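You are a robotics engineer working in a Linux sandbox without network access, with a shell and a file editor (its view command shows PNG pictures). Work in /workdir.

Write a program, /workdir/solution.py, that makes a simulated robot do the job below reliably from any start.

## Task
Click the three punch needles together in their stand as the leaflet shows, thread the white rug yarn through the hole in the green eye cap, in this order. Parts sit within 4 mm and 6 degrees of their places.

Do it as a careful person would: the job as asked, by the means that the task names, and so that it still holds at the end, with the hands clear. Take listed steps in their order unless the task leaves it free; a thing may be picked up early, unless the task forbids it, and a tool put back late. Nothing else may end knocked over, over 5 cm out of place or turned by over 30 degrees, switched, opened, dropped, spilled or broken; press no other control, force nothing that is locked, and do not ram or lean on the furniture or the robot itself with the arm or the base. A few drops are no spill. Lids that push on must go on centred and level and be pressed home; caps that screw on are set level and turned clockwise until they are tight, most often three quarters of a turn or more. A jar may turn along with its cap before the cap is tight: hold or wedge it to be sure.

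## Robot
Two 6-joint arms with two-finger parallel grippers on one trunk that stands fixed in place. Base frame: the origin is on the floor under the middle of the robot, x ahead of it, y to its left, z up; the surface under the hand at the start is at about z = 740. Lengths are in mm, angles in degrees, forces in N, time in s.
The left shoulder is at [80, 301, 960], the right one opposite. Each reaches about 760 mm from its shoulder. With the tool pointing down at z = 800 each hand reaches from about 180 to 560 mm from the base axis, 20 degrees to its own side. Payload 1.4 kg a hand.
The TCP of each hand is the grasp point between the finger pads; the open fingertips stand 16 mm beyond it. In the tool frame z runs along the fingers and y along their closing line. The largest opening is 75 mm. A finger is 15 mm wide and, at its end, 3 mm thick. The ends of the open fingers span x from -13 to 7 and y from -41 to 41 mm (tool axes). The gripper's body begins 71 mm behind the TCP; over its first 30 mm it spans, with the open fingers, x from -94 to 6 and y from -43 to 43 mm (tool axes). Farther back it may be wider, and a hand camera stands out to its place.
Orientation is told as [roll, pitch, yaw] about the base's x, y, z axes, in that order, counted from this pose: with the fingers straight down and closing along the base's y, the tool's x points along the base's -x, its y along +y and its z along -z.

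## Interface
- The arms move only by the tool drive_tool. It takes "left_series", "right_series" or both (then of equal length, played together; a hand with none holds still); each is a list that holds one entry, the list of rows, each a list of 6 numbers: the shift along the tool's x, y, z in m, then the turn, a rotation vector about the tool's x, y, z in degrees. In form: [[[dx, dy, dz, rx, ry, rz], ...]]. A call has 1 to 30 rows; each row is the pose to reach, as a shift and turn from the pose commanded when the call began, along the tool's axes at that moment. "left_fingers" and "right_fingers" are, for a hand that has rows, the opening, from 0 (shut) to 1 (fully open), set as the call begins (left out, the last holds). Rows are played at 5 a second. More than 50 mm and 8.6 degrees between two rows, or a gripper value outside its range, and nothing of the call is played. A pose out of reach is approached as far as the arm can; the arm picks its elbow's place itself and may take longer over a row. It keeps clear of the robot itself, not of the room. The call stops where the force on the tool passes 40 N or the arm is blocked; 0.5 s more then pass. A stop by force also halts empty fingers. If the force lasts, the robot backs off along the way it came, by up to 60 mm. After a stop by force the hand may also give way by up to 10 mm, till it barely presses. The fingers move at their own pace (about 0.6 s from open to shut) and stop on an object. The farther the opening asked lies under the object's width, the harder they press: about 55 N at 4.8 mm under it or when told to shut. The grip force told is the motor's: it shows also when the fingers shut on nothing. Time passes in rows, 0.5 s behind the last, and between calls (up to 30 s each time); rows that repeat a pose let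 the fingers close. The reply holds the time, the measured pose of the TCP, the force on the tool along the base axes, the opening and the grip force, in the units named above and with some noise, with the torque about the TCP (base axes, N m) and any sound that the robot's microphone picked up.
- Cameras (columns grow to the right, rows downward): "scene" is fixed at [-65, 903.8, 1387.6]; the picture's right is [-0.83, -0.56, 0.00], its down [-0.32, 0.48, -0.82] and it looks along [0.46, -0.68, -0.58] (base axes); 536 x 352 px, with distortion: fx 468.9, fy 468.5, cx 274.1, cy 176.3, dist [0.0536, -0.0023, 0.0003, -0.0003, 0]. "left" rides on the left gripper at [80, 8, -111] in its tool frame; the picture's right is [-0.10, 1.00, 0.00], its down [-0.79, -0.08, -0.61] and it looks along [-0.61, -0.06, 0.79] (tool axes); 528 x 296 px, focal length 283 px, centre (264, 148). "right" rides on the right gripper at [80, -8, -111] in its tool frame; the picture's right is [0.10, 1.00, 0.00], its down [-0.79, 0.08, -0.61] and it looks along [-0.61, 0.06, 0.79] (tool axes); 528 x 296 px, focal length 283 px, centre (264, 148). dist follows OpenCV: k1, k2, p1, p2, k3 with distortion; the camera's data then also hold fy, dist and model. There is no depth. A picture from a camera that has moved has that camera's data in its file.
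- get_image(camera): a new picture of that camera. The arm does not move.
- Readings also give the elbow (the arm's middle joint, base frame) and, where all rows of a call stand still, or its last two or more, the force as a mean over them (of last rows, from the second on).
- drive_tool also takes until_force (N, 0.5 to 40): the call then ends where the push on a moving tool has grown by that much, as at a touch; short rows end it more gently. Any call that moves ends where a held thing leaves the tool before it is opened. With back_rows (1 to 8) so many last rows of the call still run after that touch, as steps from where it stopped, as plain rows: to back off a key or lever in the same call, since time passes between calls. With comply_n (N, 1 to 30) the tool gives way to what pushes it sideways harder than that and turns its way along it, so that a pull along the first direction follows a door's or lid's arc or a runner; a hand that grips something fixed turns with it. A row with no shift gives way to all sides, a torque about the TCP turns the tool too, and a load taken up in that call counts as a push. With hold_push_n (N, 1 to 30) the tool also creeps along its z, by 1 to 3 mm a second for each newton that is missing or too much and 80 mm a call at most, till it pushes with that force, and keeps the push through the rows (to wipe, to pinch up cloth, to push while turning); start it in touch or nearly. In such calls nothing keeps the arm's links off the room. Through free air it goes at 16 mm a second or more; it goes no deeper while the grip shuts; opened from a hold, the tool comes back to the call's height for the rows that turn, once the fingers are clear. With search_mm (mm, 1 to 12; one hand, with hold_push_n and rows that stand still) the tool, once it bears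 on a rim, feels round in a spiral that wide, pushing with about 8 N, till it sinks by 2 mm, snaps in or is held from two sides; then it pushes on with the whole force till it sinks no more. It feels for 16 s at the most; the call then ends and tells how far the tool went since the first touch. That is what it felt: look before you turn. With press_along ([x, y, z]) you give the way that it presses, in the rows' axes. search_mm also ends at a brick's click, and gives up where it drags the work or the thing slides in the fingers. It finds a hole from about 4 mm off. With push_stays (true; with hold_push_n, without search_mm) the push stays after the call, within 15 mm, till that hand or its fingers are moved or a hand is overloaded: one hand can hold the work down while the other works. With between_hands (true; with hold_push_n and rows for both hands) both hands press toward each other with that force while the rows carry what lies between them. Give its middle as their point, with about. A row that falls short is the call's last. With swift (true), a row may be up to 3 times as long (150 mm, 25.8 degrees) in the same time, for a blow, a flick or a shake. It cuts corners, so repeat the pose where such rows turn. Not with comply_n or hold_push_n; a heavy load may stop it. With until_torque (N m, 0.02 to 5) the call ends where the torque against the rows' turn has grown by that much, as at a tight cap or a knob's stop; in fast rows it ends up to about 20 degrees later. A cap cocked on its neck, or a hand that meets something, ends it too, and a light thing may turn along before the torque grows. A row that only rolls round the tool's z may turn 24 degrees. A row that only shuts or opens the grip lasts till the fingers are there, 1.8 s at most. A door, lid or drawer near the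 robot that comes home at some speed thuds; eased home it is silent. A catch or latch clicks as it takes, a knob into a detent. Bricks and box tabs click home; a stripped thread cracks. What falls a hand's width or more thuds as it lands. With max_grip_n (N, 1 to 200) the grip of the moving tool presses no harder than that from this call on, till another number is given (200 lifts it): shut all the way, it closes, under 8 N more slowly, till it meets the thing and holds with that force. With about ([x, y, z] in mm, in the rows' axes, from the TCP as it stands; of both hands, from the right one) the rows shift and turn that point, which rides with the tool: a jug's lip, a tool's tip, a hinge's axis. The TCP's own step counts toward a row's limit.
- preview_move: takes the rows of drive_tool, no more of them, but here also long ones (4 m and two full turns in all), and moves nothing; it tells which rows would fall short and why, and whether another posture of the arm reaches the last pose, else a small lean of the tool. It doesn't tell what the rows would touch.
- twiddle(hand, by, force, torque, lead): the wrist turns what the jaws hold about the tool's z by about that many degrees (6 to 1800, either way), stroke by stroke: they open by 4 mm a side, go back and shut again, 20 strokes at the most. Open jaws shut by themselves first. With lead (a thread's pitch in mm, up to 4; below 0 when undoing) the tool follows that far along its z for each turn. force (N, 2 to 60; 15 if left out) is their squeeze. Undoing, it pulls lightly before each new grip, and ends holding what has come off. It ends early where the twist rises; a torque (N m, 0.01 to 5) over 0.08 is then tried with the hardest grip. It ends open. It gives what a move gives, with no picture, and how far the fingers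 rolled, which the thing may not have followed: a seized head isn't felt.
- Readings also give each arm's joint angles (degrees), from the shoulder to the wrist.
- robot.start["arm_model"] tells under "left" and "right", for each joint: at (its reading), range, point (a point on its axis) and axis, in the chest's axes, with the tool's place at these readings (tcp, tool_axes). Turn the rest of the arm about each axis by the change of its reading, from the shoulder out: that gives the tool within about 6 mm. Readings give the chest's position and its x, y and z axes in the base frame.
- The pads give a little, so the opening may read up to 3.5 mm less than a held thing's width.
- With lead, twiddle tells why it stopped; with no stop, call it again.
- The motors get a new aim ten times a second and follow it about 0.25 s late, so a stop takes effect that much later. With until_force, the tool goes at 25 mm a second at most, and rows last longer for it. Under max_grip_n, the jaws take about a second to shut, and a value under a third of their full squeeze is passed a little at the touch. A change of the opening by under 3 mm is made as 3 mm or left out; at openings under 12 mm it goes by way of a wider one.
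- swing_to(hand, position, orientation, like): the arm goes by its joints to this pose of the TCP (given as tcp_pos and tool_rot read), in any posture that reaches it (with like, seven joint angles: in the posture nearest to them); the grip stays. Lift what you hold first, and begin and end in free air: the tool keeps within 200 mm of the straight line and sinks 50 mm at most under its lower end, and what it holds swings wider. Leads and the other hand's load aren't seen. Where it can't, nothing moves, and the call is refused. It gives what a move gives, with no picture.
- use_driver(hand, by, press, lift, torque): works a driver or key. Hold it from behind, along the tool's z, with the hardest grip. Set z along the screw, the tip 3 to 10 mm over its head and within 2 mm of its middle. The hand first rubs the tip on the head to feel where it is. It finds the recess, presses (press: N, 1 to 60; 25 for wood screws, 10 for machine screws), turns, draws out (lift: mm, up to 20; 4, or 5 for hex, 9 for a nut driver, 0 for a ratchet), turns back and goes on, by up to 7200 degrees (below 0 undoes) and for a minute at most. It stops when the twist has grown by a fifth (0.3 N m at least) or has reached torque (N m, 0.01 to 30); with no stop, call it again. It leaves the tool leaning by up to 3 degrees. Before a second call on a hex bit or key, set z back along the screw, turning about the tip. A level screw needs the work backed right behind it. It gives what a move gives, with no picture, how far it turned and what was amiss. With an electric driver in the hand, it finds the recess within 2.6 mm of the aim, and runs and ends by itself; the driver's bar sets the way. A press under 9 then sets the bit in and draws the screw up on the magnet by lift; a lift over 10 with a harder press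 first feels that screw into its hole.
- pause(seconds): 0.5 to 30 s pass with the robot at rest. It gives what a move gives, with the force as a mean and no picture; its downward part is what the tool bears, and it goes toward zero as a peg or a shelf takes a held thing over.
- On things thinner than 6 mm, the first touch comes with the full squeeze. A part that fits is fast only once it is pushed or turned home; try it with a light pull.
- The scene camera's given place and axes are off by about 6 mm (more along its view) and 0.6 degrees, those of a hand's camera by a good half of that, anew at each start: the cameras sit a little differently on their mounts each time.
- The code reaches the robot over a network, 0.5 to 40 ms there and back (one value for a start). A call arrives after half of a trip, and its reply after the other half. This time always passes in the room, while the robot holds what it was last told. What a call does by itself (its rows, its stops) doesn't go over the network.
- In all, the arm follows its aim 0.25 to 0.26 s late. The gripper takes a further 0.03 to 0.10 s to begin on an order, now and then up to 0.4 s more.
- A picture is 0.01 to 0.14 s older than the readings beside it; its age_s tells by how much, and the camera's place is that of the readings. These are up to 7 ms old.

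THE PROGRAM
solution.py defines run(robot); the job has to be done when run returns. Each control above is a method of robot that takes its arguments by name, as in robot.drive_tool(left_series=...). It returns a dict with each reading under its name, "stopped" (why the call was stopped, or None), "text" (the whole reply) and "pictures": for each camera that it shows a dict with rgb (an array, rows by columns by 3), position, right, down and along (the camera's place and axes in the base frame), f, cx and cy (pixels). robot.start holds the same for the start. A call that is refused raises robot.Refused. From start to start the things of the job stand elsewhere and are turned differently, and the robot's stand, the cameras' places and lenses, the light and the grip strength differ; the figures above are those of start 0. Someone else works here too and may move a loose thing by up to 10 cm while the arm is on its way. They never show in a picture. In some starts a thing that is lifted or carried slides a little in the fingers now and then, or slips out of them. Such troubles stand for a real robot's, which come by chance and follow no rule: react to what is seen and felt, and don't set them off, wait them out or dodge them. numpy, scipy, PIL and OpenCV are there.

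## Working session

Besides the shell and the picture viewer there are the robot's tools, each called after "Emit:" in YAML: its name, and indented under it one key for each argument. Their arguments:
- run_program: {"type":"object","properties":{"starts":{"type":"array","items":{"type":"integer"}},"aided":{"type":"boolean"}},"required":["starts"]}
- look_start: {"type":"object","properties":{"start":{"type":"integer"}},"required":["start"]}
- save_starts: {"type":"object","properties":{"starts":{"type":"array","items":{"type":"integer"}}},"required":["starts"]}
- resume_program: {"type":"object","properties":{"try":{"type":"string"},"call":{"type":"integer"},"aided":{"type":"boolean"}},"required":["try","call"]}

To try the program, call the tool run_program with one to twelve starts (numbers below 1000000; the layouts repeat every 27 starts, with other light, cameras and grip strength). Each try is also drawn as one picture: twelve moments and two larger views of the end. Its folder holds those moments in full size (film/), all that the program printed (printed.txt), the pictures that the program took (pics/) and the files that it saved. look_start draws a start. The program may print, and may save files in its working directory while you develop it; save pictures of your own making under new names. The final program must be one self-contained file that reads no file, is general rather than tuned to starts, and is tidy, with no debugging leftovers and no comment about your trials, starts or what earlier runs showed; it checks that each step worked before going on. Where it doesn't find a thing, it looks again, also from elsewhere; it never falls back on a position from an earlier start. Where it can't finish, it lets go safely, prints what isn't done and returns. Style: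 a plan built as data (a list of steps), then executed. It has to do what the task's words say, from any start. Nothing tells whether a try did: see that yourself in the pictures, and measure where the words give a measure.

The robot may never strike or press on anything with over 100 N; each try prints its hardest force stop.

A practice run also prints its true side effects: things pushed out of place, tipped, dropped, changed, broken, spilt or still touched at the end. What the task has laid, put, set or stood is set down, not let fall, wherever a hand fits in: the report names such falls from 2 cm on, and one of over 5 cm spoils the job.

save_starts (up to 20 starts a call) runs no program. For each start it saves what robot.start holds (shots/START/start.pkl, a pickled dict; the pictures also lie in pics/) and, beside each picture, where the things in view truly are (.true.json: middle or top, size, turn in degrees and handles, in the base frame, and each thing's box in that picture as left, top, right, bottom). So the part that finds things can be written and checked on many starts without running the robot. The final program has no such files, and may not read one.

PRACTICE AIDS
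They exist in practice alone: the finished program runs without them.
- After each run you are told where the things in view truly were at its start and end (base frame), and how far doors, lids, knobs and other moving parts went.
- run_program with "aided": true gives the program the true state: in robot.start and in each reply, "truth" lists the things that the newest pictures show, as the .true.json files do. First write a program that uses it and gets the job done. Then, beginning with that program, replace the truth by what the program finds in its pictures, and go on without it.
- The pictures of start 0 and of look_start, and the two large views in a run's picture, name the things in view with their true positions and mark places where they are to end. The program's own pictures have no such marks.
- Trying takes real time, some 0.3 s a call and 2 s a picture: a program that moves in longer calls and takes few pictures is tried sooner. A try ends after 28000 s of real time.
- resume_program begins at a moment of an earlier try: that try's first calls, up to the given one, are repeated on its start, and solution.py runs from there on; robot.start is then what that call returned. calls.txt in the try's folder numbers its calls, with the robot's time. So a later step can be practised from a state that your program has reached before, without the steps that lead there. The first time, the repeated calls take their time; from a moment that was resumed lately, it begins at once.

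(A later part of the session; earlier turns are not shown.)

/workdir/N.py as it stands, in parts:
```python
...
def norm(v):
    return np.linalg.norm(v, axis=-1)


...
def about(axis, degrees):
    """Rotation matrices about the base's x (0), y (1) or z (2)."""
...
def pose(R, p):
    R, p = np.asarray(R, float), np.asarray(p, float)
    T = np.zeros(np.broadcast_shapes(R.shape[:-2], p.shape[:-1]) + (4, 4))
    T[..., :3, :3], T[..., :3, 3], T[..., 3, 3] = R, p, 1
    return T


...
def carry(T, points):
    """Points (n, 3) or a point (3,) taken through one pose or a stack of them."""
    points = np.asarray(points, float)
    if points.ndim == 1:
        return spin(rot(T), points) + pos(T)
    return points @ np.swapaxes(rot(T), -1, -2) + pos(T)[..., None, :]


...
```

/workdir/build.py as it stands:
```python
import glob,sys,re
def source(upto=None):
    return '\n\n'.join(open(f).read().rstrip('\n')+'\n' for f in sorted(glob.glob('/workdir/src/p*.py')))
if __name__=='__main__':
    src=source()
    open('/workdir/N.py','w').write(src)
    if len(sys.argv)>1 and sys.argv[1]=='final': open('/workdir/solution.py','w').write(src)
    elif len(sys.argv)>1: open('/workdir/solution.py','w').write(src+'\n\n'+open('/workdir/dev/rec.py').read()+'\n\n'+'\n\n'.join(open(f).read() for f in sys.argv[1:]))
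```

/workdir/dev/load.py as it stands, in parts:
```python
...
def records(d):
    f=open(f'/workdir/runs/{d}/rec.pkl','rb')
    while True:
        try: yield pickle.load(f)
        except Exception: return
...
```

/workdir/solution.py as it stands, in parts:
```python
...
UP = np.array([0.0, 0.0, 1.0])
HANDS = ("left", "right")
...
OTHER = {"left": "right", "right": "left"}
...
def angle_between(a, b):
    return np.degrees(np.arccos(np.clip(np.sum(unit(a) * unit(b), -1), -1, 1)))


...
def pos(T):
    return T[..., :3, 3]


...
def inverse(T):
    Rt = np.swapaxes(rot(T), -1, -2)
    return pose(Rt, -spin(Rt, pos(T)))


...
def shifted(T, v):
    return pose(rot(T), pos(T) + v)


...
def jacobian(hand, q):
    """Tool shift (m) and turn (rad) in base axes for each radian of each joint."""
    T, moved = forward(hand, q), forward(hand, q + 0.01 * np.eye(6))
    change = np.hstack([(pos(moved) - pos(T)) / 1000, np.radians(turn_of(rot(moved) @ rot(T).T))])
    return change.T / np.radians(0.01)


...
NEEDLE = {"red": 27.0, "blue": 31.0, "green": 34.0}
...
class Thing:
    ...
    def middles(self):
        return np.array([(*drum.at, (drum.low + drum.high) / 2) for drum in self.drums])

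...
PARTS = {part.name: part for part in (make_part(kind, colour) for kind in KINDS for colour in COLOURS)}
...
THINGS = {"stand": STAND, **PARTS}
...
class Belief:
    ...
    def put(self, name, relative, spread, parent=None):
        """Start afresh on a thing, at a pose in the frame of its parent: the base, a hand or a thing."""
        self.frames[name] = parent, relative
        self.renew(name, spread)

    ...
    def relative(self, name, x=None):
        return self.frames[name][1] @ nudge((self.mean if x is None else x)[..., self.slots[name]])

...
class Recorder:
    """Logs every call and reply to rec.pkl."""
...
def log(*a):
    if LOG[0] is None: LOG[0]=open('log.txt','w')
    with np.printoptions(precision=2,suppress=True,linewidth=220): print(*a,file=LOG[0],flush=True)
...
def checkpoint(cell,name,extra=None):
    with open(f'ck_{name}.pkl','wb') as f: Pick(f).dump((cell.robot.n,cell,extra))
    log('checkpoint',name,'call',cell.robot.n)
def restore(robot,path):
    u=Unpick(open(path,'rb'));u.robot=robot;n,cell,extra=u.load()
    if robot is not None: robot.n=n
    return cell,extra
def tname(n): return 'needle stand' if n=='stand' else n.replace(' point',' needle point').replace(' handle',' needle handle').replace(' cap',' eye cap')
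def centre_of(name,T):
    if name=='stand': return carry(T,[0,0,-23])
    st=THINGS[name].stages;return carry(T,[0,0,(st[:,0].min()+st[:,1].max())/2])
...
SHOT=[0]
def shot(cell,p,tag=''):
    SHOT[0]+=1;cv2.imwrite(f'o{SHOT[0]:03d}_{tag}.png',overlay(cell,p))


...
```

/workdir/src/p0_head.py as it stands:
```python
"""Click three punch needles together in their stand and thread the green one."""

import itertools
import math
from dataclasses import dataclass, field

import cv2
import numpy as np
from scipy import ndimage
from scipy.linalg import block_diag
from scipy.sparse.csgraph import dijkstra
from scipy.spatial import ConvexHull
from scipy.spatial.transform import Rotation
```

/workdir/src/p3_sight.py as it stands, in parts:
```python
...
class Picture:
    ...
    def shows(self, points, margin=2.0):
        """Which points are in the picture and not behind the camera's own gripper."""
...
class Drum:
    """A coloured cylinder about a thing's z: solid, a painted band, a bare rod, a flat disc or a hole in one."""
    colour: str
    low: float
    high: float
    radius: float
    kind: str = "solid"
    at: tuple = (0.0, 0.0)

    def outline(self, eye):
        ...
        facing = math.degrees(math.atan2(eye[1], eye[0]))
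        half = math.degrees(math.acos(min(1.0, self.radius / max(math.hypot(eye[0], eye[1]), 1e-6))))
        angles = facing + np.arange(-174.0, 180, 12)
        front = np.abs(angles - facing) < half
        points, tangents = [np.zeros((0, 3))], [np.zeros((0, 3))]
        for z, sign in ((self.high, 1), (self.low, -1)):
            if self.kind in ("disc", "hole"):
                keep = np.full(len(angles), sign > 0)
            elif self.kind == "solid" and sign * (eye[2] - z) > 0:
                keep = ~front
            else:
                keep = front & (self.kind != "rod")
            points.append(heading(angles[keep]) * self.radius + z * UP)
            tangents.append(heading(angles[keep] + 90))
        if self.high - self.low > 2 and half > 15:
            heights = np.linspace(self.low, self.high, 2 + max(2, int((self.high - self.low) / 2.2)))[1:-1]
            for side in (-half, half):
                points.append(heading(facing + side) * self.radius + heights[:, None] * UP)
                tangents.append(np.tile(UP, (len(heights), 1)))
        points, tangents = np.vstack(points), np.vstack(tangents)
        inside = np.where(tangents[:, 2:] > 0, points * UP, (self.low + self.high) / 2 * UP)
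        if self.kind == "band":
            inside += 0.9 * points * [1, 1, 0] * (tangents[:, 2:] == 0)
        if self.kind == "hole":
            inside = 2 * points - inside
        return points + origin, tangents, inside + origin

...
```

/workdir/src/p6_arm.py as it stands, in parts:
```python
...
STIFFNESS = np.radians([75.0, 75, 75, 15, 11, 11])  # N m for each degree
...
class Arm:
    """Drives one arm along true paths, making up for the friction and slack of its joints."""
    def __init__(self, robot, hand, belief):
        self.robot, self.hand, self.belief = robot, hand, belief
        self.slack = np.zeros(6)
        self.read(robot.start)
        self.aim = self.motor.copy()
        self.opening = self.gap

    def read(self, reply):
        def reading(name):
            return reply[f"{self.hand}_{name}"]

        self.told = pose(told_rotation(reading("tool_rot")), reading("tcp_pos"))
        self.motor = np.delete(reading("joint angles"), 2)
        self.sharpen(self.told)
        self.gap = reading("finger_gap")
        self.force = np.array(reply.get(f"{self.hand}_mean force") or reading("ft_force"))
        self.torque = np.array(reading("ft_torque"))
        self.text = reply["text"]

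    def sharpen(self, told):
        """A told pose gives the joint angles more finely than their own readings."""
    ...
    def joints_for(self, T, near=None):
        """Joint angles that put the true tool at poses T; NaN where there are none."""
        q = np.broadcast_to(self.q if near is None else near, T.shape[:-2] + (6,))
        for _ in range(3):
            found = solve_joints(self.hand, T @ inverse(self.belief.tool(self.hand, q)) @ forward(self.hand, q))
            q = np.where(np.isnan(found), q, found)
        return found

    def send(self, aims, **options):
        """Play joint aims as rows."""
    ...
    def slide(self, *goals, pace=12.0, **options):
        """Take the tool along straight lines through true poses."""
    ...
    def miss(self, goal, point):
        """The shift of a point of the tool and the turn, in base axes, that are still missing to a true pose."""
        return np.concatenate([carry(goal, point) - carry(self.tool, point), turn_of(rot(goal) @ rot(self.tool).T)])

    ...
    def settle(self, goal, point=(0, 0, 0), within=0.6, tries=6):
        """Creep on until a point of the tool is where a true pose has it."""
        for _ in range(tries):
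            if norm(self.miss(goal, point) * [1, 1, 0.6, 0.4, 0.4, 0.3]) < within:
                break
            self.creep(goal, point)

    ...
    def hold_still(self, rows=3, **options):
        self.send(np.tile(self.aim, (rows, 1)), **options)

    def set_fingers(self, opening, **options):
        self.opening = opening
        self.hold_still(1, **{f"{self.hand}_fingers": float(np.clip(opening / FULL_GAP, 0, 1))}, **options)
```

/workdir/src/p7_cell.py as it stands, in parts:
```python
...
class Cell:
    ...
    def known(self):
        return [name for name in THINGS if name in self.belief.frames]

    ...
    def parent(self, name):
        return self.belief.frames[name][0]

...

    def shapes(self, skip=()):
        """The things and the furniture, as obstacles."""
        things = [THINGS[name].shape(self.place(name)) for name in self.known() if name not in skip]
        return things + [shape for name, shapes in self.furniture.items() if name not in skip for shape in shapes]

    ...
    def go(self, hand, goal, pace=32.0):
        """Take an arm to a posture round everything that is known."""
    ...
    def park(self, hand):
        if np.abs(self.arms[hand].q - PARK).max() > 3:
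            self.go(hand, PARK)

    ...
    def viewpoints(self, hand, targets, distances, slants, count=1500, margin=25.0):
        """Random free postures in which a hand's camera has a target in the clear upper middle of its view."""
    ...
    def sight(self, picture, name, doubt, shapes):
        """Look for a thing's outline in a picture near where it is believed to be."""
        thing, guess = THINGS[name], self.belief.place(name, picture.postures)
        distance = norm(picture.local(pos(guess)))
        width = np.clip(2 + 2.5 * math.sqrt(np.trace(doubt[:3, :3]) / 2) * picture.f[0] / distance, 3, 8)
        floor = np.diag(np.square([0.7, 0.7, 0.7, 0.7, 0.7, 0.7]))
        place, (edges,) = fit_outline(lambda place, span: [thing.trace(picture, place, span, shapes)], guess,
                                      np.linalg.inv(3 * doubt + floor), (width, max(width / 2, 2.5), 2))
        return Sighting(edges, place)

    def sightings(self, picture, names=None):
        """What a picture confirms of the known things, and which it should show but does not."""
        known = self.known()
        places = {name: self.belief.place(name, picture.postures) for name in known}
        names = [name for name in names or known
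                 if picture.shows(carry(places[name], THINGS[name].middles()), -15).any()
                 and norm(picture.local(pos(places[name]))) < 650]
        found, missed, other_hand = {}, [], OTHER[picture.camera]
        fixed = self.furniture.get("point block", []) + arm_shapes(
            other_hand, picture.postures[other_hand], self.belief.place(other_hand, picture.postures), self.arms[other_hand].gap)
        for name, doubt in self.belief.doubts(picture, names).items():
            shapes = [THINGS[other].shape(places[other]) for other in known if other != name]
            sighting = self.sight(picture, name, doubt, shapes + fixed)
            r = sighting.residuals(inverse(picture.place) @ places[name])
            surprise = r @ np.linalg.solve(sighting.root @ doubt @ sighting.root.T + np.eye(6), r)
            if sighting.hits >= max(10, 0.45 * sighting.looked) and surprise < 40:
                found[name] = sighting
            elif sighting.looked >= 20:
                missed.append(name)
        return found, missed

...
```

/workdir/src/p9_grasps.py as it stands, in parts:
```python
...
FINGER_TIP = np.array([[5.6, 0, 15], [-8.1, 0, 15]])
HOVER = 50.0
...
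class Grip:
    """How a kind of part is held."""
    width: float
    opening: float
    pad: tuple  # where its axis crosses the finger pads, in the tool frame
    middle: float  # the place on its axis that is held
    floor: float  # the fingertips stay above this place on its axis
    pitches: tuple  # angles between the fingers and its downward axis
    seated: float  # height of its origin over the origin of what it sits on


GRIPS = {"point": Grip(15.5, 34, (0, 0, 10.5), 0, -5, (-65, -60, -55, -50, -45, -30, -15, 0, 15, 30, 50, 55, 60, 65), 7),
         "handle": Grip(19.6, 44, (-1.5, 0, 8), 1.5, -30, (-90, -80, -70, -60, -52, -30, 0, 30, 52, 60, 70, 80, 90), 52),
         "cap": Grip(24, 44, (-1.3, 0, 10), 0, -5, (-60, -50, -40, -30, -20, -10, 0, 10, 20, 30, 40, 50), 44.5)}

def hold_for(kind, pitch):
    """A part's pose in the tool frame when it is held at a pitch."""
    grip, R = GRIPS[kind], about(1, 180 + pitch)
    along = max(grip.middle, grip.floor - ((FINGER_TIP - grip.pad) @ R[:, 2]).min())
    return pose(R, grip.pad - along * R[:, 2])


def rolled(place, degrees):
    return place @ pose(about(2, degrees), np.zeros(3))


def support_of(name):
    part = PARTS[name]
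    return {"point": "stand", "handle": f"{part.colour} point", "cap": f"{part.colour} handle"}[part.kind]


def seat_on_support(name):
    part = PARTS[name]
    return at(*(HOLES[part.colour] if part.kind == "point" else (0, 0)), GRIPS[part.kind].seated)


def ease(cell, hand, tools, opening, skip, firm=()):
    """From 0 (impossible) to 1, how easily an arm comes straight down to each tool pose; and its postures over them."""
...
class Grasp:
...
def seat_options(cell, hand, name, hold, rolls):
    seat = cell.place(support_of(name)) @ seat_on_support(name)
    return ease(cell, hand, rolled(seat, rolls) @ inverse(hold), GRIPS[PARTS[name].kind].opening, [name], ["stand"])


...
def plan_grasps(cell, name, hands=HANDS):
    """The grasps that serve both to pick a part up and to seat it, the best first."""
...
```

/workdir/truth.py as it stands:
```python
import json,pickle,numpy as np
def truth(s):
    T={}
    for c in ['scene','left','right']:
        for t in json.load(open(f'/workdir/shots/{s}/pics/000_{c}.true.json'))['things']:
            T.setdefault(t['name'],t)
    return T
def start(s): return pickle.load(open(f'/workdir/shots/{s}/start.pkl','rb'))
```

View /workdir/start0/pics/000_scene.png

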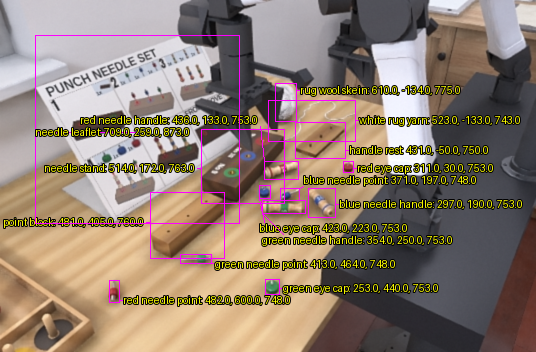

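```bash
cd /workdir && cat > dev/t_green.py <<'E'
from load import *
for s in range(27):
    T=TR.truth(s);st=T['needle stand'];P=pose(about(2,st['yaw']),st['centre']);g=carry(P,[75,8,0])
    y=T.get('white rug yarn',{});k=T.get('rug wool skein',{})
    print(s,'green',g[:2].round(),'yaw',st['yaw'],'dL',round(norm(g[:2]-[60,300])),'dR',round(norm(g[:2]-[60,-300])),'skein',k.get('centre',[0,0])[:2],round(norm(g[:2]-k.get('centre',[0,0])[:2])),'yarn',y.get('centre'),y.get('size'))
print(y)
E
python3 dev/t_green.py; tail -32 runs/018_start0/log.txt | cut -c1-260
```

```text
0 green [496. 245.] yaw 98.0 dL 439 dR 698 skein [610.0, -134.0] 396 yarn [523.0, -133.0, 743.0] None
1 green [525. 217.] yaw -7.0 dL 473 dR 695 skein [0, 0] 568 yarn [657.0, -64.0, 742.0] None
2 green [535.  86.] yaw -1.0 dL 521 dR 612 skein [0, 0] 542 yarn [625.0, -180.0, 742.0] None
3 green [411. 132.] yaw -53.0 dL 389 dR 556 skein [0, 0] 431 yarn [628.0, -162.0, 760.0] None
4 green [419. 225.] yaw 12.0 dL 366 dR 636 skein [702.0, -175.0] 491 yarn [608.0, -145.0, 742.0] None
5 green [454. 155.] yaw -90.0 dL 420 dR 602 skein [335.0, -161.0] 338 yarn [427.0, -126.0, 745.0] None
6 green [454.  55.] yaw -90.0 dL 464 dR 530 skein [590.0, -206.0] 294 yarn [499.0, -168.0, 742.0] None
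7 green [496.   5.] yaw -92.0 dL 527 dR 532 skein [0, 0] 496 yarn [592.0, -223.0, 742.0] None
8 green [352. 250.] yaw 76.0 dL 297 dR 623 skein [0, 0] 432 yarn [612.0, -120.0, 742.0] None
9 green [446.  95.] yaw -89.0 dL 437 dR 553 skein [617.0, -184.0] 327 yarn [523.0, -139.0, 742.0] None
10 green [348.  79.] yaw 162.0 dL 363 dR 476 skein [620.0, -369.0] 524 yarn [590.0, -313.0, 746.0] None
11 green [454.  55.] yaw -90.0 dL 464 dR 530 skein [610.0, -241.0] 335 yarn [516.0, -210.0, 742.0] None
12 green [468. 162.] yaw -87.0 dL 431 dR 616 skein [0, 0] 495 yarn [545.0, -72.0, 742.0] None
13 green [563. 169.] yaw -18.0 dL 519 dR 688 skein [654.0, -150.0] 332 yarn [561.0, -117.0, 742.0] None
14 green [592. 136.] yaw 1.0 dL 556 dR 688 skein [0, 0] 607 yarn [667.0, -137.0, 756.0] None
15 green [554. 105.] yaw -90.0 dL 531 dR 639 skein [0, 0] 564 yarn [692.0, -179.0, 742.0] None
16 green [510.  12.] yaw -84.0 dL 534 dR 548 skein [0, 0] 510 yarn [579.0, -307.0, 755.0] None
17 green [504.  55.] yaw -90.0 dL 507 dR 568 skein [659.0, -185.0] 286 yarn [573.0, -184.0, 742.0] None
18 green [504. 155.] yaw -90.0 dL 467 dR 636 skein [629.0, -71.0] 258 yarn [583.0, -57.0, 744.0] None
19 green [454. 155.] yaw -90.0 dL 420 dR 602 skein [648.0, -67.0] 295 yarn [539.0, -85.0, 742.0] None
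20 green [467. 337.] yaw 17.0 dL 409 dR 756 skein [623.0, -24.0] 393 yarn [588.0, -42.0, 744.0] None
21 green [518.   3.] yaw -87.0 dL 546 dR 549 skein [0, 0] 518 yarn [568.0, -219.0, 742.0] None
22 green [477. 161.] yaw -90.0 dL 440 dR 622 skein [646.0, -143.0] 348 yarn [551.0, -116.0, 742.0] None
23 green [386. 160.] yaw -179.0 dL 355 dR 564 skein [648.0, -60.0] 342 yarn [622.0, -133.0, 743.0] None
24 green [449.  59.] yaw -87.0 dL 458 dR 529 skein [613.0, -219.0] 322 yarn [528.0, -188.0, 742.0] None
25 green [504. 205.] yaw -90.0 dL 454 dR 672 skein [0, 0] 544 yarn [645.0, 44.0, 742.0] None
26 green [374. 410.] yaw 83.0 dL 333 dR 777 skein [0, 0] 555 yarn [649.0, 24.0, 742.0] None
{'name': 'white rug yarn', 'centre': [649.0, 24.0, 742.0], 'corners': [[750.0, 55.0, 764.0], [674.0, 167.0, 741.0], [533.0, -62.0, 741.0], [637.0, -103.0, 741.0]], 'top_z': 772.0, 'box': [351, 213, 457, 336]}
creep is [-0.95 -0.14 -0.54  0.28 -0.05 -0.77] f [-1.2  0.5  3.1] lead [-0.2   0.82 -0.03 -0.93 -0.27 -0.2 ] []
creep is [ 1.32 -0.54 -0.16 -0.21 -0.41 -0.38] f [-0.5  1.   2.8] lead [-0.11  0.95 -0.03 -0.53  0.61  0.36] []
creep is [ 1.13  0.03 -0.8  -0.11 -0.27 -0.21] f [-3.4 -0.5  1.6] lead [-0.15  1.04 -0.07  0.88  0.42 -0.71] []
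creep is [ 1.2   0.03 -0.8  -0.11 -0.24 -0.21] f [-3.4 -0.3  3.3] lead [-0.14  0.99  0.01  1.25  0.53 -0.71] []
creep is [ 1.04  0.   -0.8  -0.16 -0.2  -0.27] f [-1.6  0.3  1.9] lead [-0.07  0.96  0.02  1.67  0.69 -0.72] []
creep is [ 0.82  0.07 -1.1  -0.12 -0.12 -0.28] f [-3.2  0.2  2.7] lead [-0.17  0.98  0.04  1.96  0.58 -0.66] []
creep is [ 0.77  0.08 -1.14 -0.12 -0.11 -0.28] f [-1.9 -0.2  4.1] lead [-0.15  1.28 -0.01  2.01  0.6  -0.68] []
creep is [ 0.99  0.05 -1.18 -0.13 -0.23 -0.28] f [-4.  -0.1  3.3] lead [-0.14  1.47 -0.06  2.3   0.62 -0.67] []
lean5 is [ 0.42 -0.33 -2.09 -0.18 -0.13 -0.42] f [0.09 0.95 6.68] lead [-0.05  1.94  0.99  5.26 -0.22  0.13] []
lean5 is [ 0.37 -0.33 -2.14 -0.18 -0.11 -0.42] f [-1.19 -0.07  4.31] lead [ 0.02  1.56  0.74  4.42  0.47 -0.02] []
lean8 is [ 0.06 -0.51 -2.43 -0.21 -0.04 -0.48] f [ 0.16 -0.29  7.01] lead [0.14 2.28 1.64 6.9  0.88 0.31] []
{'blue handle': ([507.0, 170.0, 846.0], 0, -140.0), 'blue point': ([506.0, 170.0, 782.0], 0, 131.0), 'stand': ([514.0, 172.0, 763.0], 0, 98.0)}
lean8 is [-0.46 -0.91 -2.8  -0.21 -0.   -0.41] f [1.5  0.6  6.59] lead [0.19 2.42 1.74 7.47 0.98 0.27] []
{'blue handle': ([507.0, 170.0, 846.0], 0, -140.0), 'blue point': ([506.0, 170.0, 782.0], 0, 131.0), 'stand': ([514.0, 172.0, 763.0], 0, 98.0)}
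lean11 is [-0.91 -0.72 -3.9  -0.09  0.02 -0.37] f [ 0.55 -0.11  9.02] lead [0.19 3.14 2.23 9.06 2.73 0.02] []
lean11 is [-1.32 -0.42 -4.5  -0.1   0.04 -0.23] f [-0.54  0.37 10.85] lead [ 0.23  3.45  2.36  9.99  3.25 -0.08] []
lean14 is [-2.39  0.53 -5.91 -0.01  0.1   0.08] f [ 1.09  0.32 11.79] lead [ 0.13  4.12  2.69 12.23  3.53 -0.08] []
lean14 is [-2.08  1.02 -6.33 -0.02  0.12  0.34] f [-1.   -0.04 13.63] lead [ 0.01  4.48  2.82 13.    4.09 -0.56] []
Traceback (most recent call last):
  File "solution.py", line 1754, in run
    log('=====',name);inspect(cell,'left',name);G=plan_grasps(cell,name);log(G[:1]);pick(cell,name,G[0]);seat(cell,name,G[0].hand)
                                                                                                         ~~~~^^^^^^^^^^^^^^^^^^^^^
  File "solution.py", line 1745, in seat
    arm.lean(F,target(0),mouth());state(f'lean{F}')
    ~~~~~~~~^^^^^^^^^^^^^^^^^^^^^
  File "solution.py", line 987, in lean
    self.send(aims[[1, 2, 3, 3, 3, 3]])
    ~~~~~~~~~^^^^^^^^^^^^^^^^^^^^^^^^^^
  File "solution.py", line 902, in send
    raise Trouble(f"the {self.hand} arm stopped short: {(reply['stopped'] or 'out of reach')[:90]}")
<run_path>.Trouble: the left arm stopped short: stopped in row 6 (left hand): the arm was blocked; the commanded pose is now the measured 
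```

```bash
cd /workdir && python3 - <<'E'
import sys;sys.path.insert(0,'dev')
from load import *
R=list(records('018_start0'))
for n,k,r in R:
    if r.get('heard') or r.get('stopped'): print(n,r.get('heard'),r.get('stopped'),list(r.keys()))
print(R[-1][2]['text'])
E
cat mont.py; sed -n 1,30p plot.py | head -40; ls runs/018_start0/pics | head -5
```

```text
drive_tool snap stopped in row 6 (left hand): the arm was blocked; the commanded pose is now the measured one ['stopped', 'text', 'time', 'left_tcp_pos', 'left_tool_rot', 'left_ft_force', 'left_mean force', 'left_ft_torque', 'left_finger_gap', 'left_grasp_force', 'left_joint angles', 'left_elbow', 'right_tcp_pos', 'right_tool_rot', 'right_ft_force', 'right_mean force', 'right_ft_torque', 'right_finger_gap', 'right_grasp_force', 'right_joint angles', 'right_elbow', "left joints allow a turn about the tool's z of", 'chest position', 'chest axes', 'heard', 'stops so far', 'stopped in row 6 (left hand)', 'truth', 'pictures']
time: 188.7
left_tcp_pos: [498.5, 171.5, 861.4]
left_tool_rot: [9.3, -73.1, -51.6]
left_ft_force: [-0.9, 0.1, 1.4]
left_mean force: [-0.52, -0.44, 16.51]
left_ft_torque: [-0.05, -0.12, -0.04]
left_finger_gap: 19.1
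left_grasp_force: 54.7
left_joint angles: [5.6, 26.2, 0.0, 138.2, -54.0, 55.4, -14.7]
left_elbow: [195.8, 286.7, 1197.1]
right_tcp_pos: [184.2, -481.0, 992.3]
right_tool_rot: [0.0, -9.8, -55.1]
right_ft_force: [0.3, -1.2, -0.1]
right_mean force: [0.45, -0.69, 0.33]
right_ft_torque: [-0.04, -0.01, 0.03]
right_finger_gap: 0.0
right_grasp_force: 39.1
right_joint angles: [-55.5, -10.8, 0.0, 110.6, 70.4, 90.0, -0.4]
right_elbow: [43.2, -275.9, 1219.0]
left joints allow a turn about the tool's z of: [100.0, -130.0]
chest position: [-0.1, 0.2, 960.1]
chest axes: [[1.0, 0.0, 0.0], [0.0, 1.0, 0.0], [0.0, 0.0, 1.0]]
heard: snap
stops so far: 1
stopped in row 6 (left hand): the arm was blocked; the commanded pose is now the measured one
import sys
from PIL import Image,ImageDraw
def mont(files,out,cols=3,scale=1.0,crop=None):
    ims=[Image.open(f).convert('RGB') for f in files]
    if crop: ims=[i.crop(crop) for i in ims]
    ims=[i.resize((int(i.width*scale),int(i.height*scale)),Image.LANCZOS) for i in ims]
    w=max(i.width for i in ims);h=max(i.height for i in ims)
    W=Image.new('RGB',(w*cols,h*((len(ims)+cols-1)//cols)))
    for k,i in enumerate(ims):
        ImageDraw.Draw(i).text((2,2),files[k].split('/')[-1][:-4],fill=(255,0,255))
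        W.paste(i,((k%cols)*w,(k//cols)*h))
    W.save(out)
if __name__=='__main__':
    mont(sys.argv[4:],sys.argv[1],int(sys.argv[2]),float(sys.argv[3]))
import numpy as np,cv2
COL=[(200,0,0),(0,140,0),(0,0,220),(0,140,200),(180,0,180),(90,90,90),(160,160,0)]
def panel(series,title='',w=400,h=280,lines=True,xr=None,yr=None):
    im=np.full((h,w,3),255,np.uint8)
    X=np.concatenate([np.asarray(s[0],float) for s in series]);Y=np.concatenate([np.asarray(s[1],float) for s in series])
    x0,x1=xr or (X.min(),X.max());y0,y1=yr or (Y.min(),Y.max())
    f=lambda x,y:(int(40+(x-x0)/(x1-x0+1e-9)*(w-50)),int(h-20-(y-y0)/(y1-y0+1e-9)*(h-40)))
    for t in np.linspace(0,1,5):
        y=y0+t*(y1-y0);x=x0+t*(x1-x0)
        cv2.line(im,f(x0,y),f(x1,y),(225,225,225));cv2.line(im,f(x,y0),f(x,y1),(225,225,225))
        cv2.putText(im,'%.3g'%y,(0,f(x0,y)[1]+3),0,.35,(0,0,0));cv2.putText(im,'%.3g'%x,(f(x,y0)[0]-12,h-5),0,.35,(0,0,0))
    for k,s in enumerate(series):
        P=[f(a,b) for a,b in zip(s[0],s[1])]
        for i,p in enumerate(P):
            cv2.circle(im,p,2,COL[k%7],-1)
            if lines and i: cv2.line(im,P[i-1],p,COL[k%7])
    cv2.putText(im,title,(45,12),0,.45,(0,0,0));return im
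def grid(ims,cols,out):
    h=max(i.shape[0] for i in ims);w=max(i.shape[1] for i in ims)
    W=np.zeros((h*((len(ims)+cols-1)//cols),w*cols,3),np.uint8)
    for k,i in enumerate(ims): W[k//cols*h:k//cols*h+i.shape[0],k%cols*w:k%cols*w+i.shape[1]]=i
    cv2.imwrite(out,W)
051_left.json
051_left.png
055_left.json
055_left.png
057_left.json
```

```bash
cd /workdir && python3 - <<'E'
import re
def sub(f,a,b,n=1):
    s=open(f).read();assert a in s,(f,a);open(f,'w').write(s.replace(a,b,n))
# pin drum
sub('src/p3_sight.py','"""A coloured cylinder about a thing\'s z: solid, a painted band, a bare rod, a flat disc or a hole in one."""','"""A coloured cylinder about a thing\'s z: solid, a band, a rod, a flat disc, or a hole or a pin amid the colour."""')
sub('src/p3_sight.py','elif self.kind == "solid" and sign','elif self.kind in ("solid", "pin") and sign')
sub('src/p3_sight.py','if self.kind == "hole":\n            inside','if self.kind in ("hole", "pin"):\n            inside')
sub('src/p6_arm.py','''        self.slack = np.zeros(6)
''','''        self.slack, self.snaps = np.zeros(6), 0
''')
sub('src/p6_arm.py','''        self.text = reply["text"]
''','''        self.text = reply["text"]
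        self.snaps += "snap" in str(reply.get("heard"))
''')
sub('src/p7_cell.py','''    def shapes(self, skip=()):''','''    def borne_by(self, name):
        return [other for other in self.known() if self.parent(other) == name]

    def thing(self, name):
        """A thing with those of its features that the parts put together leave in sight."""
        thing = THINGS[name]
        if name == "stand":
            filled = [PARTS[point].colour for point in self.borne_by(name)]
            return replace(thing, drums=[drum for drum in thing.drums if drum.kind == "disc" or drum.colour not in filled])
        if self.parent(name) == "stand":
            return replace(thing, drums=[] if self.borne_by(name) else [Drum(thing.colour, 7, 17, 3, "pin")])
        return thing

    def shapes(self, skip=()):''')
sub('src/p7_cell.py','thing, guess = THINGS[name], self','thing, guess = self.thing(name), self')
sub('src/p7_cell.py','''        names = [name for name in names or known
                 if picture.shows(''','''        names = [name for name in names or known if self.thing(name).drums
                 and picture.shows(''')
sub('src/p0_head.py','dataclass, field','dataclass, replace')
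sub('src/p9_grasps.py','''    seated: float  # height of its origin over the origin of what it sits on
''','')
s=open('src/p9_grasps.py').read()
a=s.index('GRIPS = {');b=s.index('def rolled')
s=s[:a]+'''GRIPS = {"point": Grip(15.5, 34, (0, 0, 10.5), 0, -5, (-65, -60, -55, -50, -45, -30, -15, 0, 15, 30, 50, 55, 60, 65)),
         "handle": Grip(19.6, 44, (-1.5, 0, 8), 1.5, -30, (-90, -80, -70, -60, -52, -30, 0, 30, 52, 60, 70, 80, 90)),
         "cap": Grip(24, 44, (-1.3, 0, 10), 0, -5, (-60, -50, -40, -30, -20, -10, 0, 10, 20, 30, 40, 50))}
PRESS_GRIPS = {"handle": Grip(10, 30, (-1.3, 0, 12), 41.5, 38.5, (-30, -20, -10, 0, 10, 20, 30)),
               "cap": replace(GRIPS["cap"], pitches=(-30, -20, -10, 0, 10, 20, 30))}
SEATED = {"point": 7, "handle": 52, "cap": 44.5}  # height of a part's origin over that of what it sits on


def hold_for(grip, pitch):
    """A part's pose in the tool frame when it is held at a pitch."""
    R = about(1, 180 + pitch)
    along = max(grip.middle, grip.floor - ((FINGER_TIP - grip.pad) @ R[:, 2]).min())
    return pose(R, grip.pad - along * R[:, 2])


'''+s[b:]
s=s.replace('GRIPS[part.kind].seated','SEATED[part.kind]').replace('hold_for(kind, pitch)\n        picks','hold_for(GRIPS[kind], pitch)\n        picks')
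open('src/p9_grasps.py','w').write(s)
E
cat > src/pa_steps.py <<'E'
# ---------------------------------------------------------------- taking, seating and clicking a part

ROLLS = np.arange(0.0, 360, 10)
PRESS_FORCES = (5, 9, 12, 15, 17, 19, 21, 24, 27, 30, 30)


def inspect(cell, name, hand):
    """Look at a thing from close above; gives the picture."""
    target, arm = carry(cell.place(name), cell.thing(name).middles().mean(0)), cell.arms[hand]
    cell.park(OTHER[hand])
    for distances, slants in (((170, 210), (0, 25)), ((170, 270), (0, 42)), ((190, 400), (0, 60))):
        q, cameras = cell.viewpoints(hand, target, distances, slants)
        if len(q):
            break
    cell.go(hand, q[np.argmin(norm(q - arm.q))])
    return cell.look(hand)


def close_on(cell, name, hand, grip, hold, roll):
    """Come down round a part, looking at it on the way, and shut the fingers on it."""
    arm = cell.arms[hand]

    def target(height):
        return shifted(rolled(cell.place(name), roll) @ inverse(hold), height * UP)

    cell.park(OTHER[hand])
    arm.set_fingers(grip.opening)
    cell.go(hand, arm.joints_for(target(HOVER)))
    cell.look(hand)
    arm.slide(target(10))
    cell.look(hand)
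    arm.slide(target(1), free=False)
    arm.settle(target(0), grip.pad, 1.0)
    arm.set_fingers(0)
    arm.hold_still(2)


def pick(cell, name, grasp):
    hand, arm, grip = grasp.hand, cell.arms[grasp.hand], GRIPS[PARTS[name].kind]
    close_on(cell, name, hand, grip, hold_for(grip, grasp.pitch), grasp.roll)
    hold = inverse(arm.tool) @ rolled(cell.place(name), grasp.roll)
    hold = pose(about(1, math.degrees(math.atan2(hold[0, 2], hold[2, 2]))), pos(hold) * [1, 0, 1])
    cell.belief.put(name, hold, (1, 0.4, 1, 0.7, 3, 0.01), hand)
    arm.slide(shifted(arm.tool, HOVER * UP))
    cell.look(hand)


def seat(cell, name, hand):
    """Lower a held part onto what it belongs on and let go of it."""
    arm, part = cell.arms[hand], PARTS[name]
    scores, _ = seat_options(cell, hand, name, cell.belief.relative(name), ROLLS)
    roll = ROLLS[np.argmax(ndimage.uniform_filter1d(scores, 3, mode="wrap") * (scores > 0))]

    def target(height):
        place = rolled(cell.place(support_of(name)) @ seat_on_support(name), roll)
        return shifted(place @ inverse(cell.belief.relative(name)), height * UP)

    def mouth():
        return carry(cell.belief.relative(name), [0, 0, part.stages[0, 0]])

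    enter = {"point": NEEDLE[part.colour], "handle": 10, "cap": 7}[part.kind]
    cell.go(hand, arm.joints_for(target(enter + 25)))
    cell.look(hand)
    arm.slide(target(enter + 7))
    for _ in range(2):
        cell.look(hand)
        arm.settle(target(enter + 4), mouth(), 0.8)
    if part.kind == "point":
        arm.slide(target(5), free=False, pace=6)
    else:
        for _ in range(12):
            height = -arm.miss(target(0), mouth())[2]
            if height < 2.2:
                break
            arm.creep(target(max(height - 2.5, 1)), mouth())
    arm.set_fingers(GRIPS[part.kind].opening)
    cell.belief.put(name, rolled(seat_on_support(name), roll), (0.4, 0.4, 1.5, 0.4, 0.4, 0.01), support_of(name))
    arm.slide(shifted(arm.tool, HOVER * UP))


def plan_press(cell, name):
    """The grasp from above in which pressing down bends an arm least."""
    grip, place, grasps = PRESS_GRIPS[PARTS[name].kind], cell.place(name), []
    for hand, pitch in itertools.product(HANDS, grip.pitches):
        tools = rolled(place, ROLLS) @ inverse(hold_for(grip, pitch))
        scores = ease(cell, hand, tools, grip.opening, [name], ["stand"])[0]
        for roll, score, tool in zip(ROLLS[scores > 0], scores[scores > 0], tools[scores > 0]):
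            bend = np.abs(jacobian(hand, cell.arms[hand].joints_for(tool))[2] / STIFFNESS)
            grasps.append(Grasp(hand, pitch, roll, score / (1 + 5 * norm(bend)) / (1 + abs(pitch) / 60)))
    return max(grasps, key=lambda grasp: grasp.score)


def click(cell, name):
    """Press a part home until it is heard to snap in."""
    grasp, grip = plan_press(cell, name), PRESS_GRIPS[PARTS[name].kind]
    arm = cell.arms[grasp.hand]
    close_on(cell, name, grasp.hand, grip, hold_for(grip, grasp.pitch), grasp.roll)
    rest, goal, snaps = arm.aim.copy(), arm.tool, arm.snaps
    for force in PRESS_FORCES:
        arm.lean(force, goal, grip.pad)
        if arm.snaps > snaps:
            break
    arm.send(np.linspace(arm.aim, rest, 6)[1:])
    arm.set_fingers(grip.opening)
    arm.slide(shifted(arm.tool, HOVER * UP))
E
cat > dev/trace.py <<'E'
def truth_of(cell,name):
    for t in getattr(cell.robot,'last',{}).get('truth',[]) or []:
        if t['name']==tname(name): return t
DEPTH=[0];FOCUS=['']
def traced(fn,show=True):
    def call(*a,**k):
        args=[x for x in a if isinstance(x,(str,Grasp))];cell=a[0]
        if args and args[0] in THINGS: FOCUS[0]=args[0]
        log('  '*DEPTH[0]+f'>{fn.__name__}',*[f'{x.hand} p{x.pitch} r{x.roll:.0f} s{x.score:.2f}' if isinstance(x,Grasp) else x for x in args],f'[call {cell.robot.n}]');DEPTH[0]+=1
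        try: r=fn(*a,**k)
        except Trouble as e: log('  '*DEPTH[0]+'TROUBLE',e);raise
        finally: DEPTH[0]-=1
        if isinstance(r,Grasp): log('  '*DEPTH[0]+' ->',f'{r.hand} p{r.pitch} r{r.roll:.0f} s{r.score:.2f}')
        return r
    return call
def trace_all(names):
    for n in names: globals()[n]=traced(globals()[n])
    look=Cell.look
    def new_look(cell,hand,*a,**k):
        n=FOCUS[0];before=cell.place(n) if n in cell.known() else None
        p=look(cell,hand,*a,**k);shot(cell,p,n.replace(' ','_'));msg=''
        if before is not None:
            t=truth_of(cell,n);ts=truth_of(cell,'stand')
            if ts: GAUGE[0]=centre_of('stand',cell.place('stand'))-ts['centre']
            P=cell.place(n);s=p.found.get(n)
            msg=f"{n}: {'%d/%d'%(s.hits,s.looked) if s else '-'} moved {norm(pos(P)-pos(before)):.1f}"
            if t: msg+=f" err {np.round(centre_of(n,P)-GAUGE[0]-t['centre'],1)} tilt {angle_between(P[:3,2],UP):.0f}/{t['tilt']} yaw {t['yaw']:.0f} z {t['centre'][2]:.0f}"
        log('  '*DEPTH[0]+f'look {SHOT[0]} {hand[0]} found {len(p.found)} missed {p.missed}',msg);return p
    Cell.look=new_look
    lean=Arm.lean
    def new_lean(arm,force,goal,point):
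        try: lean(arm,force,goal,point)
        finally: log('  '*DEPTH[0]+f'lean {force} f',arm.force.round(1),'is',(-arm.miss(goal,point)).round(1),'lead',(arm.aim-arm.motor).round(1),'snaps',arm.snaps)
    Arm.lean=new_lean
    creep=Arm.creep
    def new_creep(arm,goal,point=(0,0,0)):
        creep(arm,goal,point)
        if VERBOSE[0]: log('  '*DEPTH[0]+'creep',(-arm.miss(goal,point)).round(1),'f',arm.force.round(1))
    Arm.creep=new_creep
    fingers=Arm.set_fingers
    def new_fingers(arm,opening,**k):
        fingers(arm,opening,**k);log('  '*DEPTH[0]+f'fingers {arm.hand[0]} {opening} -> {arm.gap} f',arm.force.round(1))
    Arm.set_fingers=new_fingers
GAUGE=[np.zeros(3)];VERBOSE=[False]
E
cat > dev/exp3.py <<'E'
def run(robot):
    robot=Recorder(robot);cell,_=restore(robot,'/workdir/runs/013_start0/ck_survey.pkl')
    for a in cell.arms.values(): a.snaps=0
    trace_all(['inspect','pick','seat','click','plan_press']);VERBOSE[0]=True
    try:
        for name in ('green point','green handle','green cap'):
            inspect(cell,name,'left');G=plan_grasps(cell,name);pick(cell,name,G[0]);seat(cell,name,G[0].hand);inspect(cell,name,G[0].hand)
            if 'point' not in name: click(cell,name);inspect(cell,name,G[0].hand)
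            checkpoint(cell,name.replace(' ','_'))
    except Exception: log(traceback.format_exc());print(traceback.format_exc()[-300:])
E
python3 build.py dev/trace.py dev/exp3.py && export OMP_NUM_THREADS=1 && python3 - <<'E'
import sys;sys.path.insert(0,'/workdir')
import solution as S
cell,_=S.restore(None,'/workdir/runs/013_start0/ck_survey.pkl')
print(cell.known())
for k in S.KINDS:
  for c in S.COLOURS:
    n=f'{c} {k}'
    G=S.plan_grasps(cell,n);print(n,S.pos(cell.place(n)).round(),G[:1])
    cell.belief.put(n,S.seat_on_support(n),[.3]*6,S.support_of(n))
    if k!='point': print('   ',S.plan_press(cell,n))
E
```

```text
['stand', 'red point', 'blue point', 'green point', 'red handle', 'blue handle', 'green handle', 'red cap', 'blue cap', 'green cap']
red point [467. 608. 748.] [Grasp(hand='left', pitch=-55, roll=np.float64(90.0), score=np.float64(0.5580978224170172))]
blue point [364. 208. 748.] [Grasp(hand='left', pitch=-50, roll=np.float64(90.0), score=np.float64(0.3708955768408139))]
green point [394. 458. 751.] []
red handle [426. 134. 753.] [Grasp(hand='left', pitch=-60, roll=np.float64(90.0), score=np.float64(1.199628695007224))]
    Grasp(hand='left', pitch=20, roll=np.float64(280.0), score=np.float64(0.22643964993730606))
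blue handle [286. 190. 753.] [Grasp(hand='left', pitch=80, roll=np.float64(270.0), score=np.float64(1.199529392723543))]
    Grasp(hand='left', pitch=20, roll=np.float64(300.0), score=np.float64(0.23821863586220288))
green handle [344. 250. 753.] [Grasp(hand='left', pitch=-60, roll=np.float64(90.0), score=np.float64(1.199843206597381))]
    Grasp(hand='left', pitch=10, roll=np.float64(260.0), score=np.float64(0.29636857808706235))
red cap [301.  31. 747.] [Grasp(hand='left', pitch=30, roll=np.float64(290.0), score=np.float64(1.1999202162577212))]
    Grasp(hand='left', pitch=20, roll=np.float64(200.0), score=np.float64(0.22440760217807953))
blue cap [413. 224. 747.] [Grasp(hand='left', pitch=30, roll=np.float64(40.0), score=np.float64(1.1998224226469134))]
    Grasp(hand='left', pitch=20, roll=np.float64(300.0), score=np.float64(0.23808556461083824))
green cap [243. 442. 746.] [Grasp(hand='left', pitch=10, roll=np.float64(100.0), score=np.float64(1.1997226478930825))]
    Grasp(hand='left', pitch=10, roll=np.float64(260.0), score=np.float64(0.29622454220186156))
```

```bash
cd /workdir && sed -i "s/('green point','green handle','green cap')/('blue point','blue handle','blue cap')/" dev/exp3.py && python3 build.py dev/trace.py dev/exp3.py
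```

```text
(no output)
```

Emit:
resume_program:
  try: "013_start0"
  call: 36
  aided: true

```text
start 0: the program ran to its end; ended at 279 s after 148 calls; force stops 0; side effects: none; picture: runs/019_start0/film.png
truly, at the start (base frame, mm): needle stand middle [514.0, 172.0, 763.0], turned 98.0 degrees; red needle point middle [482.0, 600.0, 748.0], turned 48.0 degrees; blue needle point middle [371.0, 197.0, 748.0], turned 162.0 degrees; green needle point middle [413.0, 464.0, 748.0], turned -56.0 degrees; red needle handle middle [436.0, 133.0, 753.0], turned -32.0 degrees; red eye cap middle [311.0, 30.0, 753.0], turned -177.0 degrees; blue needle handle middle [297.0, 190.0, 753.0], turned -122.0 degrees; blue eye cap middle [423.0, 223.0, 753.0], turned -4.0 degrees; green needle handle middle [354.0, 250.0, 753.0], turned 129.0 degrees; green eye cap middle [253.0, 440.0, 753.0], turned 20.0 degrees; white rug yarn middle [523.0, -133.0, 743.0]; point block middle [481.0, 405.0, 760.0], turned -90.0 degrees; handle rest middle [431.0, -50.0, 750.0], turned -90.0 degrees; needle leaflet middle [709.0, 259.0, 873.0], turned -94.0 degrees; rug wool skein middle [610.0, -134.0, 775.0], turned -60.0 degrees
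truly, at the end (base frame, mm): needle stand middle [514.0, 172.0, 763.0], turned 98.0 degrees; red needle point middle [482.0, 600.0, 748.0], turned 48.0 degrees; blue needle point middle [527.0, 215.0, 794.0], turned -60.0 degrees; green needle point middle [413.0, 464.0, 748.0], turned -56.0 degrees; red needle handle middle [436.0, 133.0, 753.0], turned -32.0 degrees; red eye cap middle [311.0, 30.0, 753.0], turned -177.0 degrees; blue needle handle middle [592.0, 206.0, 753.0], turned 179.0 degrees; blue eye cap middle [505.0, 179.0, 799.0], turned 64.0 degrees; green needle handle middle [354.0, 250.0, 753.0], turned 129.0 degrees; green eye cap middle [253.0, 440.0, 753.0], turned 20.0 degrees; white rug yarn middle [523.0, -133.0, 743.0]; needle leaflet middle [709.0, 259.0, 873.0], turned -94.0 degrees; point block middle [481.0, 405.0, 760.0], turned -90.0 degrees; handle rest middle [431.0, -50.0, 750.0], turned -90.0 degrees; rug wool skein middle [610.0, -134.0, 775.0], turned -60.0 degrees
```

```bash
cd /workdir && cut -c1-170 runs/019_start0/log.txt | head -48; python3 mont.py v/m.png 3 0.5 $(ls runs/019_start0/o00[2-9]*.png runs/019_start0/o010*)
```

```text
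>inspect blue point left [call 36]
  look 1 l found 4 missed [] blue point: 69/70 moved 0.4 err [-0.3  1.2  0.6] tilt 90/90 yaw 162 z 748
>pick blue point left p-50 r90 s0.39 [call 38]
  fingers l 34 -> 33.9 f [-3.2  0.4  0.6]
  look 2 l found 7 missed [] blue point: 47/62 moved 1.4 err [-0.2  1.1  0.2] tilt 90/90 yaw 162 z 748
  look 3 l found 6 missed ['stand'] blue point: 32/55 moved 0.4 err [-0.2  1.1  0.1] tilt 90/90 yaw 162 z 748
  creep [-0.6 -0.6 -0.4 -0.2 -0.1 -0.5] f [ 0.5 -0.6  1.5]
  fingers l 0 -> 14.4 f [ 0.8 -0.1  1.8]
  look 4 l found 5 missed ['blue point', 'red cap'] blue point: - moved 1.0 err [ 0.2 -0.4  1.1] tilt 89/90 yaw 161 z 798
>seat blue point left [call 49]
  look 5 l found 4 missed [] blue point: 25/31 moved 3.5 err [2.7 2.9 0.1] tilt 12/1 yaw 138 z 840
  look 6 l found 3 missed ['blue point'] blue point: - moved 1.5 err [ 3.1  3.4 -0.8] tilt 0/12 yaw 137 z 821
  creep [ 2.3 -0.8  2.4 -0.  -0.7  0. ] f [-1.7  1.2  2.1]
  creep [-0.9  0.6 -1.1  0.2  0.2  0.1] f [-3.2  2.2  0.6]
  creep [ 2.1 -1.4 -0.4 -0.3 -0.3  0.3] f [-2.7  2.6  0.8]
  creep [-1.   0.6 -0.9  0.2  0.4  0.3] f [ 1.6 -1.2 -2.4]
  creep [ 1.2 -1.   1.4 -0.3 -0.3  0.3] f [ 4.3 -3.  -2.7]
  creep [ 1.2 -0.9  1.5 -0.1 -0.1  0.1] f [ 1.  -1.3 -1.2]
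  look 7 l found 3 missed ['blue point'] blue point: - moved 1.6 err [ 3.   3.2 -0.5] tilt 0/12 yaw 137 z 819
  fingers l 34 -> 34.3 f [-0.9 -1.2  3.3]
>inspect blue point left [call 63]
  look 8 l found 4 missed ['blue point'] blue point: - moved 0.1 err [-23.9 -37.1 -11.5] tilt 0/90 yaw 130 z 794
checkpoint blue_point call 65
>inspect blue handle left [call 65]
  look 9 l found 2 missed [] blue handle: 60/73 moved 0.0 err [-0.1  0.1  0.4] tilt 93/93 yaw -122 z 753
>pick blue handle left p70 r270 s1.20 [call 67]
  fingers l 44 -> 44.5 f [ 0.3 -0.1 -0.8]
  look 10 l found 2 missed [] blue handle: 66/74 moved 0.2 err [-0.   0.2  0.4] tilt 93/93 yaw -122 z 753
  look 11 l found 3 missed [] blue handle: 65/74 moved 0.0 err [-0.1  0.2  0.4] tilt 93/93 yaw -122 z 753
  creep [ 0.5 -0.4 -0.4 -0.  -0.3  0.4] f [-1.4  2.1  1.1]
  fingers l 0 -> 19.1 f [-0.6  1.3  0.8]
  look 12 l found 2 missed ['red cap'] blue handle: 56/57 moved 1.2 err [ 0.1 -0.2  0.4] tilt 92/92 yaw -123 z 803
>seat blue handle left [call 78]
  look 13 l found 1 missed [] blue handle: 51/58 moved 0.8 err [-0.2  0.2 -1.2] tilt 0/0 yaw -138 z 879
  look 14 l found 1 missed ['blue point'] blue handle: 51/58 moved 1.3 err [-0.7  0.4 -0.6] tilt 1/1 yaw -139 z 861
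  creep [-0.1  1.3 -1.4  0.3  0.3  0.4] f [-1.2  1.5  1.5]
  creep [ 0.9  0.8 -0.9  0.1 -0.2  0.1] f [-0.7  0.   2.2]
  creep [ 0.9  0.4 -0.8  0.1 -0.3  0. ] f [-1.5 -0.6  0.7]
  creep [ 0.6 -0.8 -0.2 -0.5 -0.1  0.1] f [-3.2  1.5  2.5]
  creep [-0.8  0.2 -0.8  0.1  0.  -0.2] f [ 0.9 -1.7 -3.5]
  creep [-0.5 -0.2  0.2  0.1 -0.2 -0.4] f [ 3.7 -0.7 -2.2]
  look 15 l found 1 missed ['blue point'] blue handle: 51/58 moved 1.0 err [-0.7  0.2 -0.9] tilt 0/0 yaw -139 z 861
  creep [ 1.8  0.9  1.9  0.2 -0.7 -0. ] f [ 0.6 -0.8 -0.2]
  creep [ 0.6  0.6  1.5 -0.3  0.1  0.5] f [ 1.5  0.7 -5.1]
  creep [-0.3  1.2 -1.4  0.2  0.   0.1] f [-0.4 -0.8  1.7]
  creep [-0.7 -0.8 -1.5 -0.1 -0.1 -0.5] f [-0.3  0.3  1.6]
  creep [ 0.6  0.8 -0.4 -0.1 -0.1  0.1] f [ 2.4 -0.7 -2.1]
  creep [ 1.  -0.2  2.4 -0.3 -0.4 -0.2] f [ 3.1 -0.5 -2.2]
```

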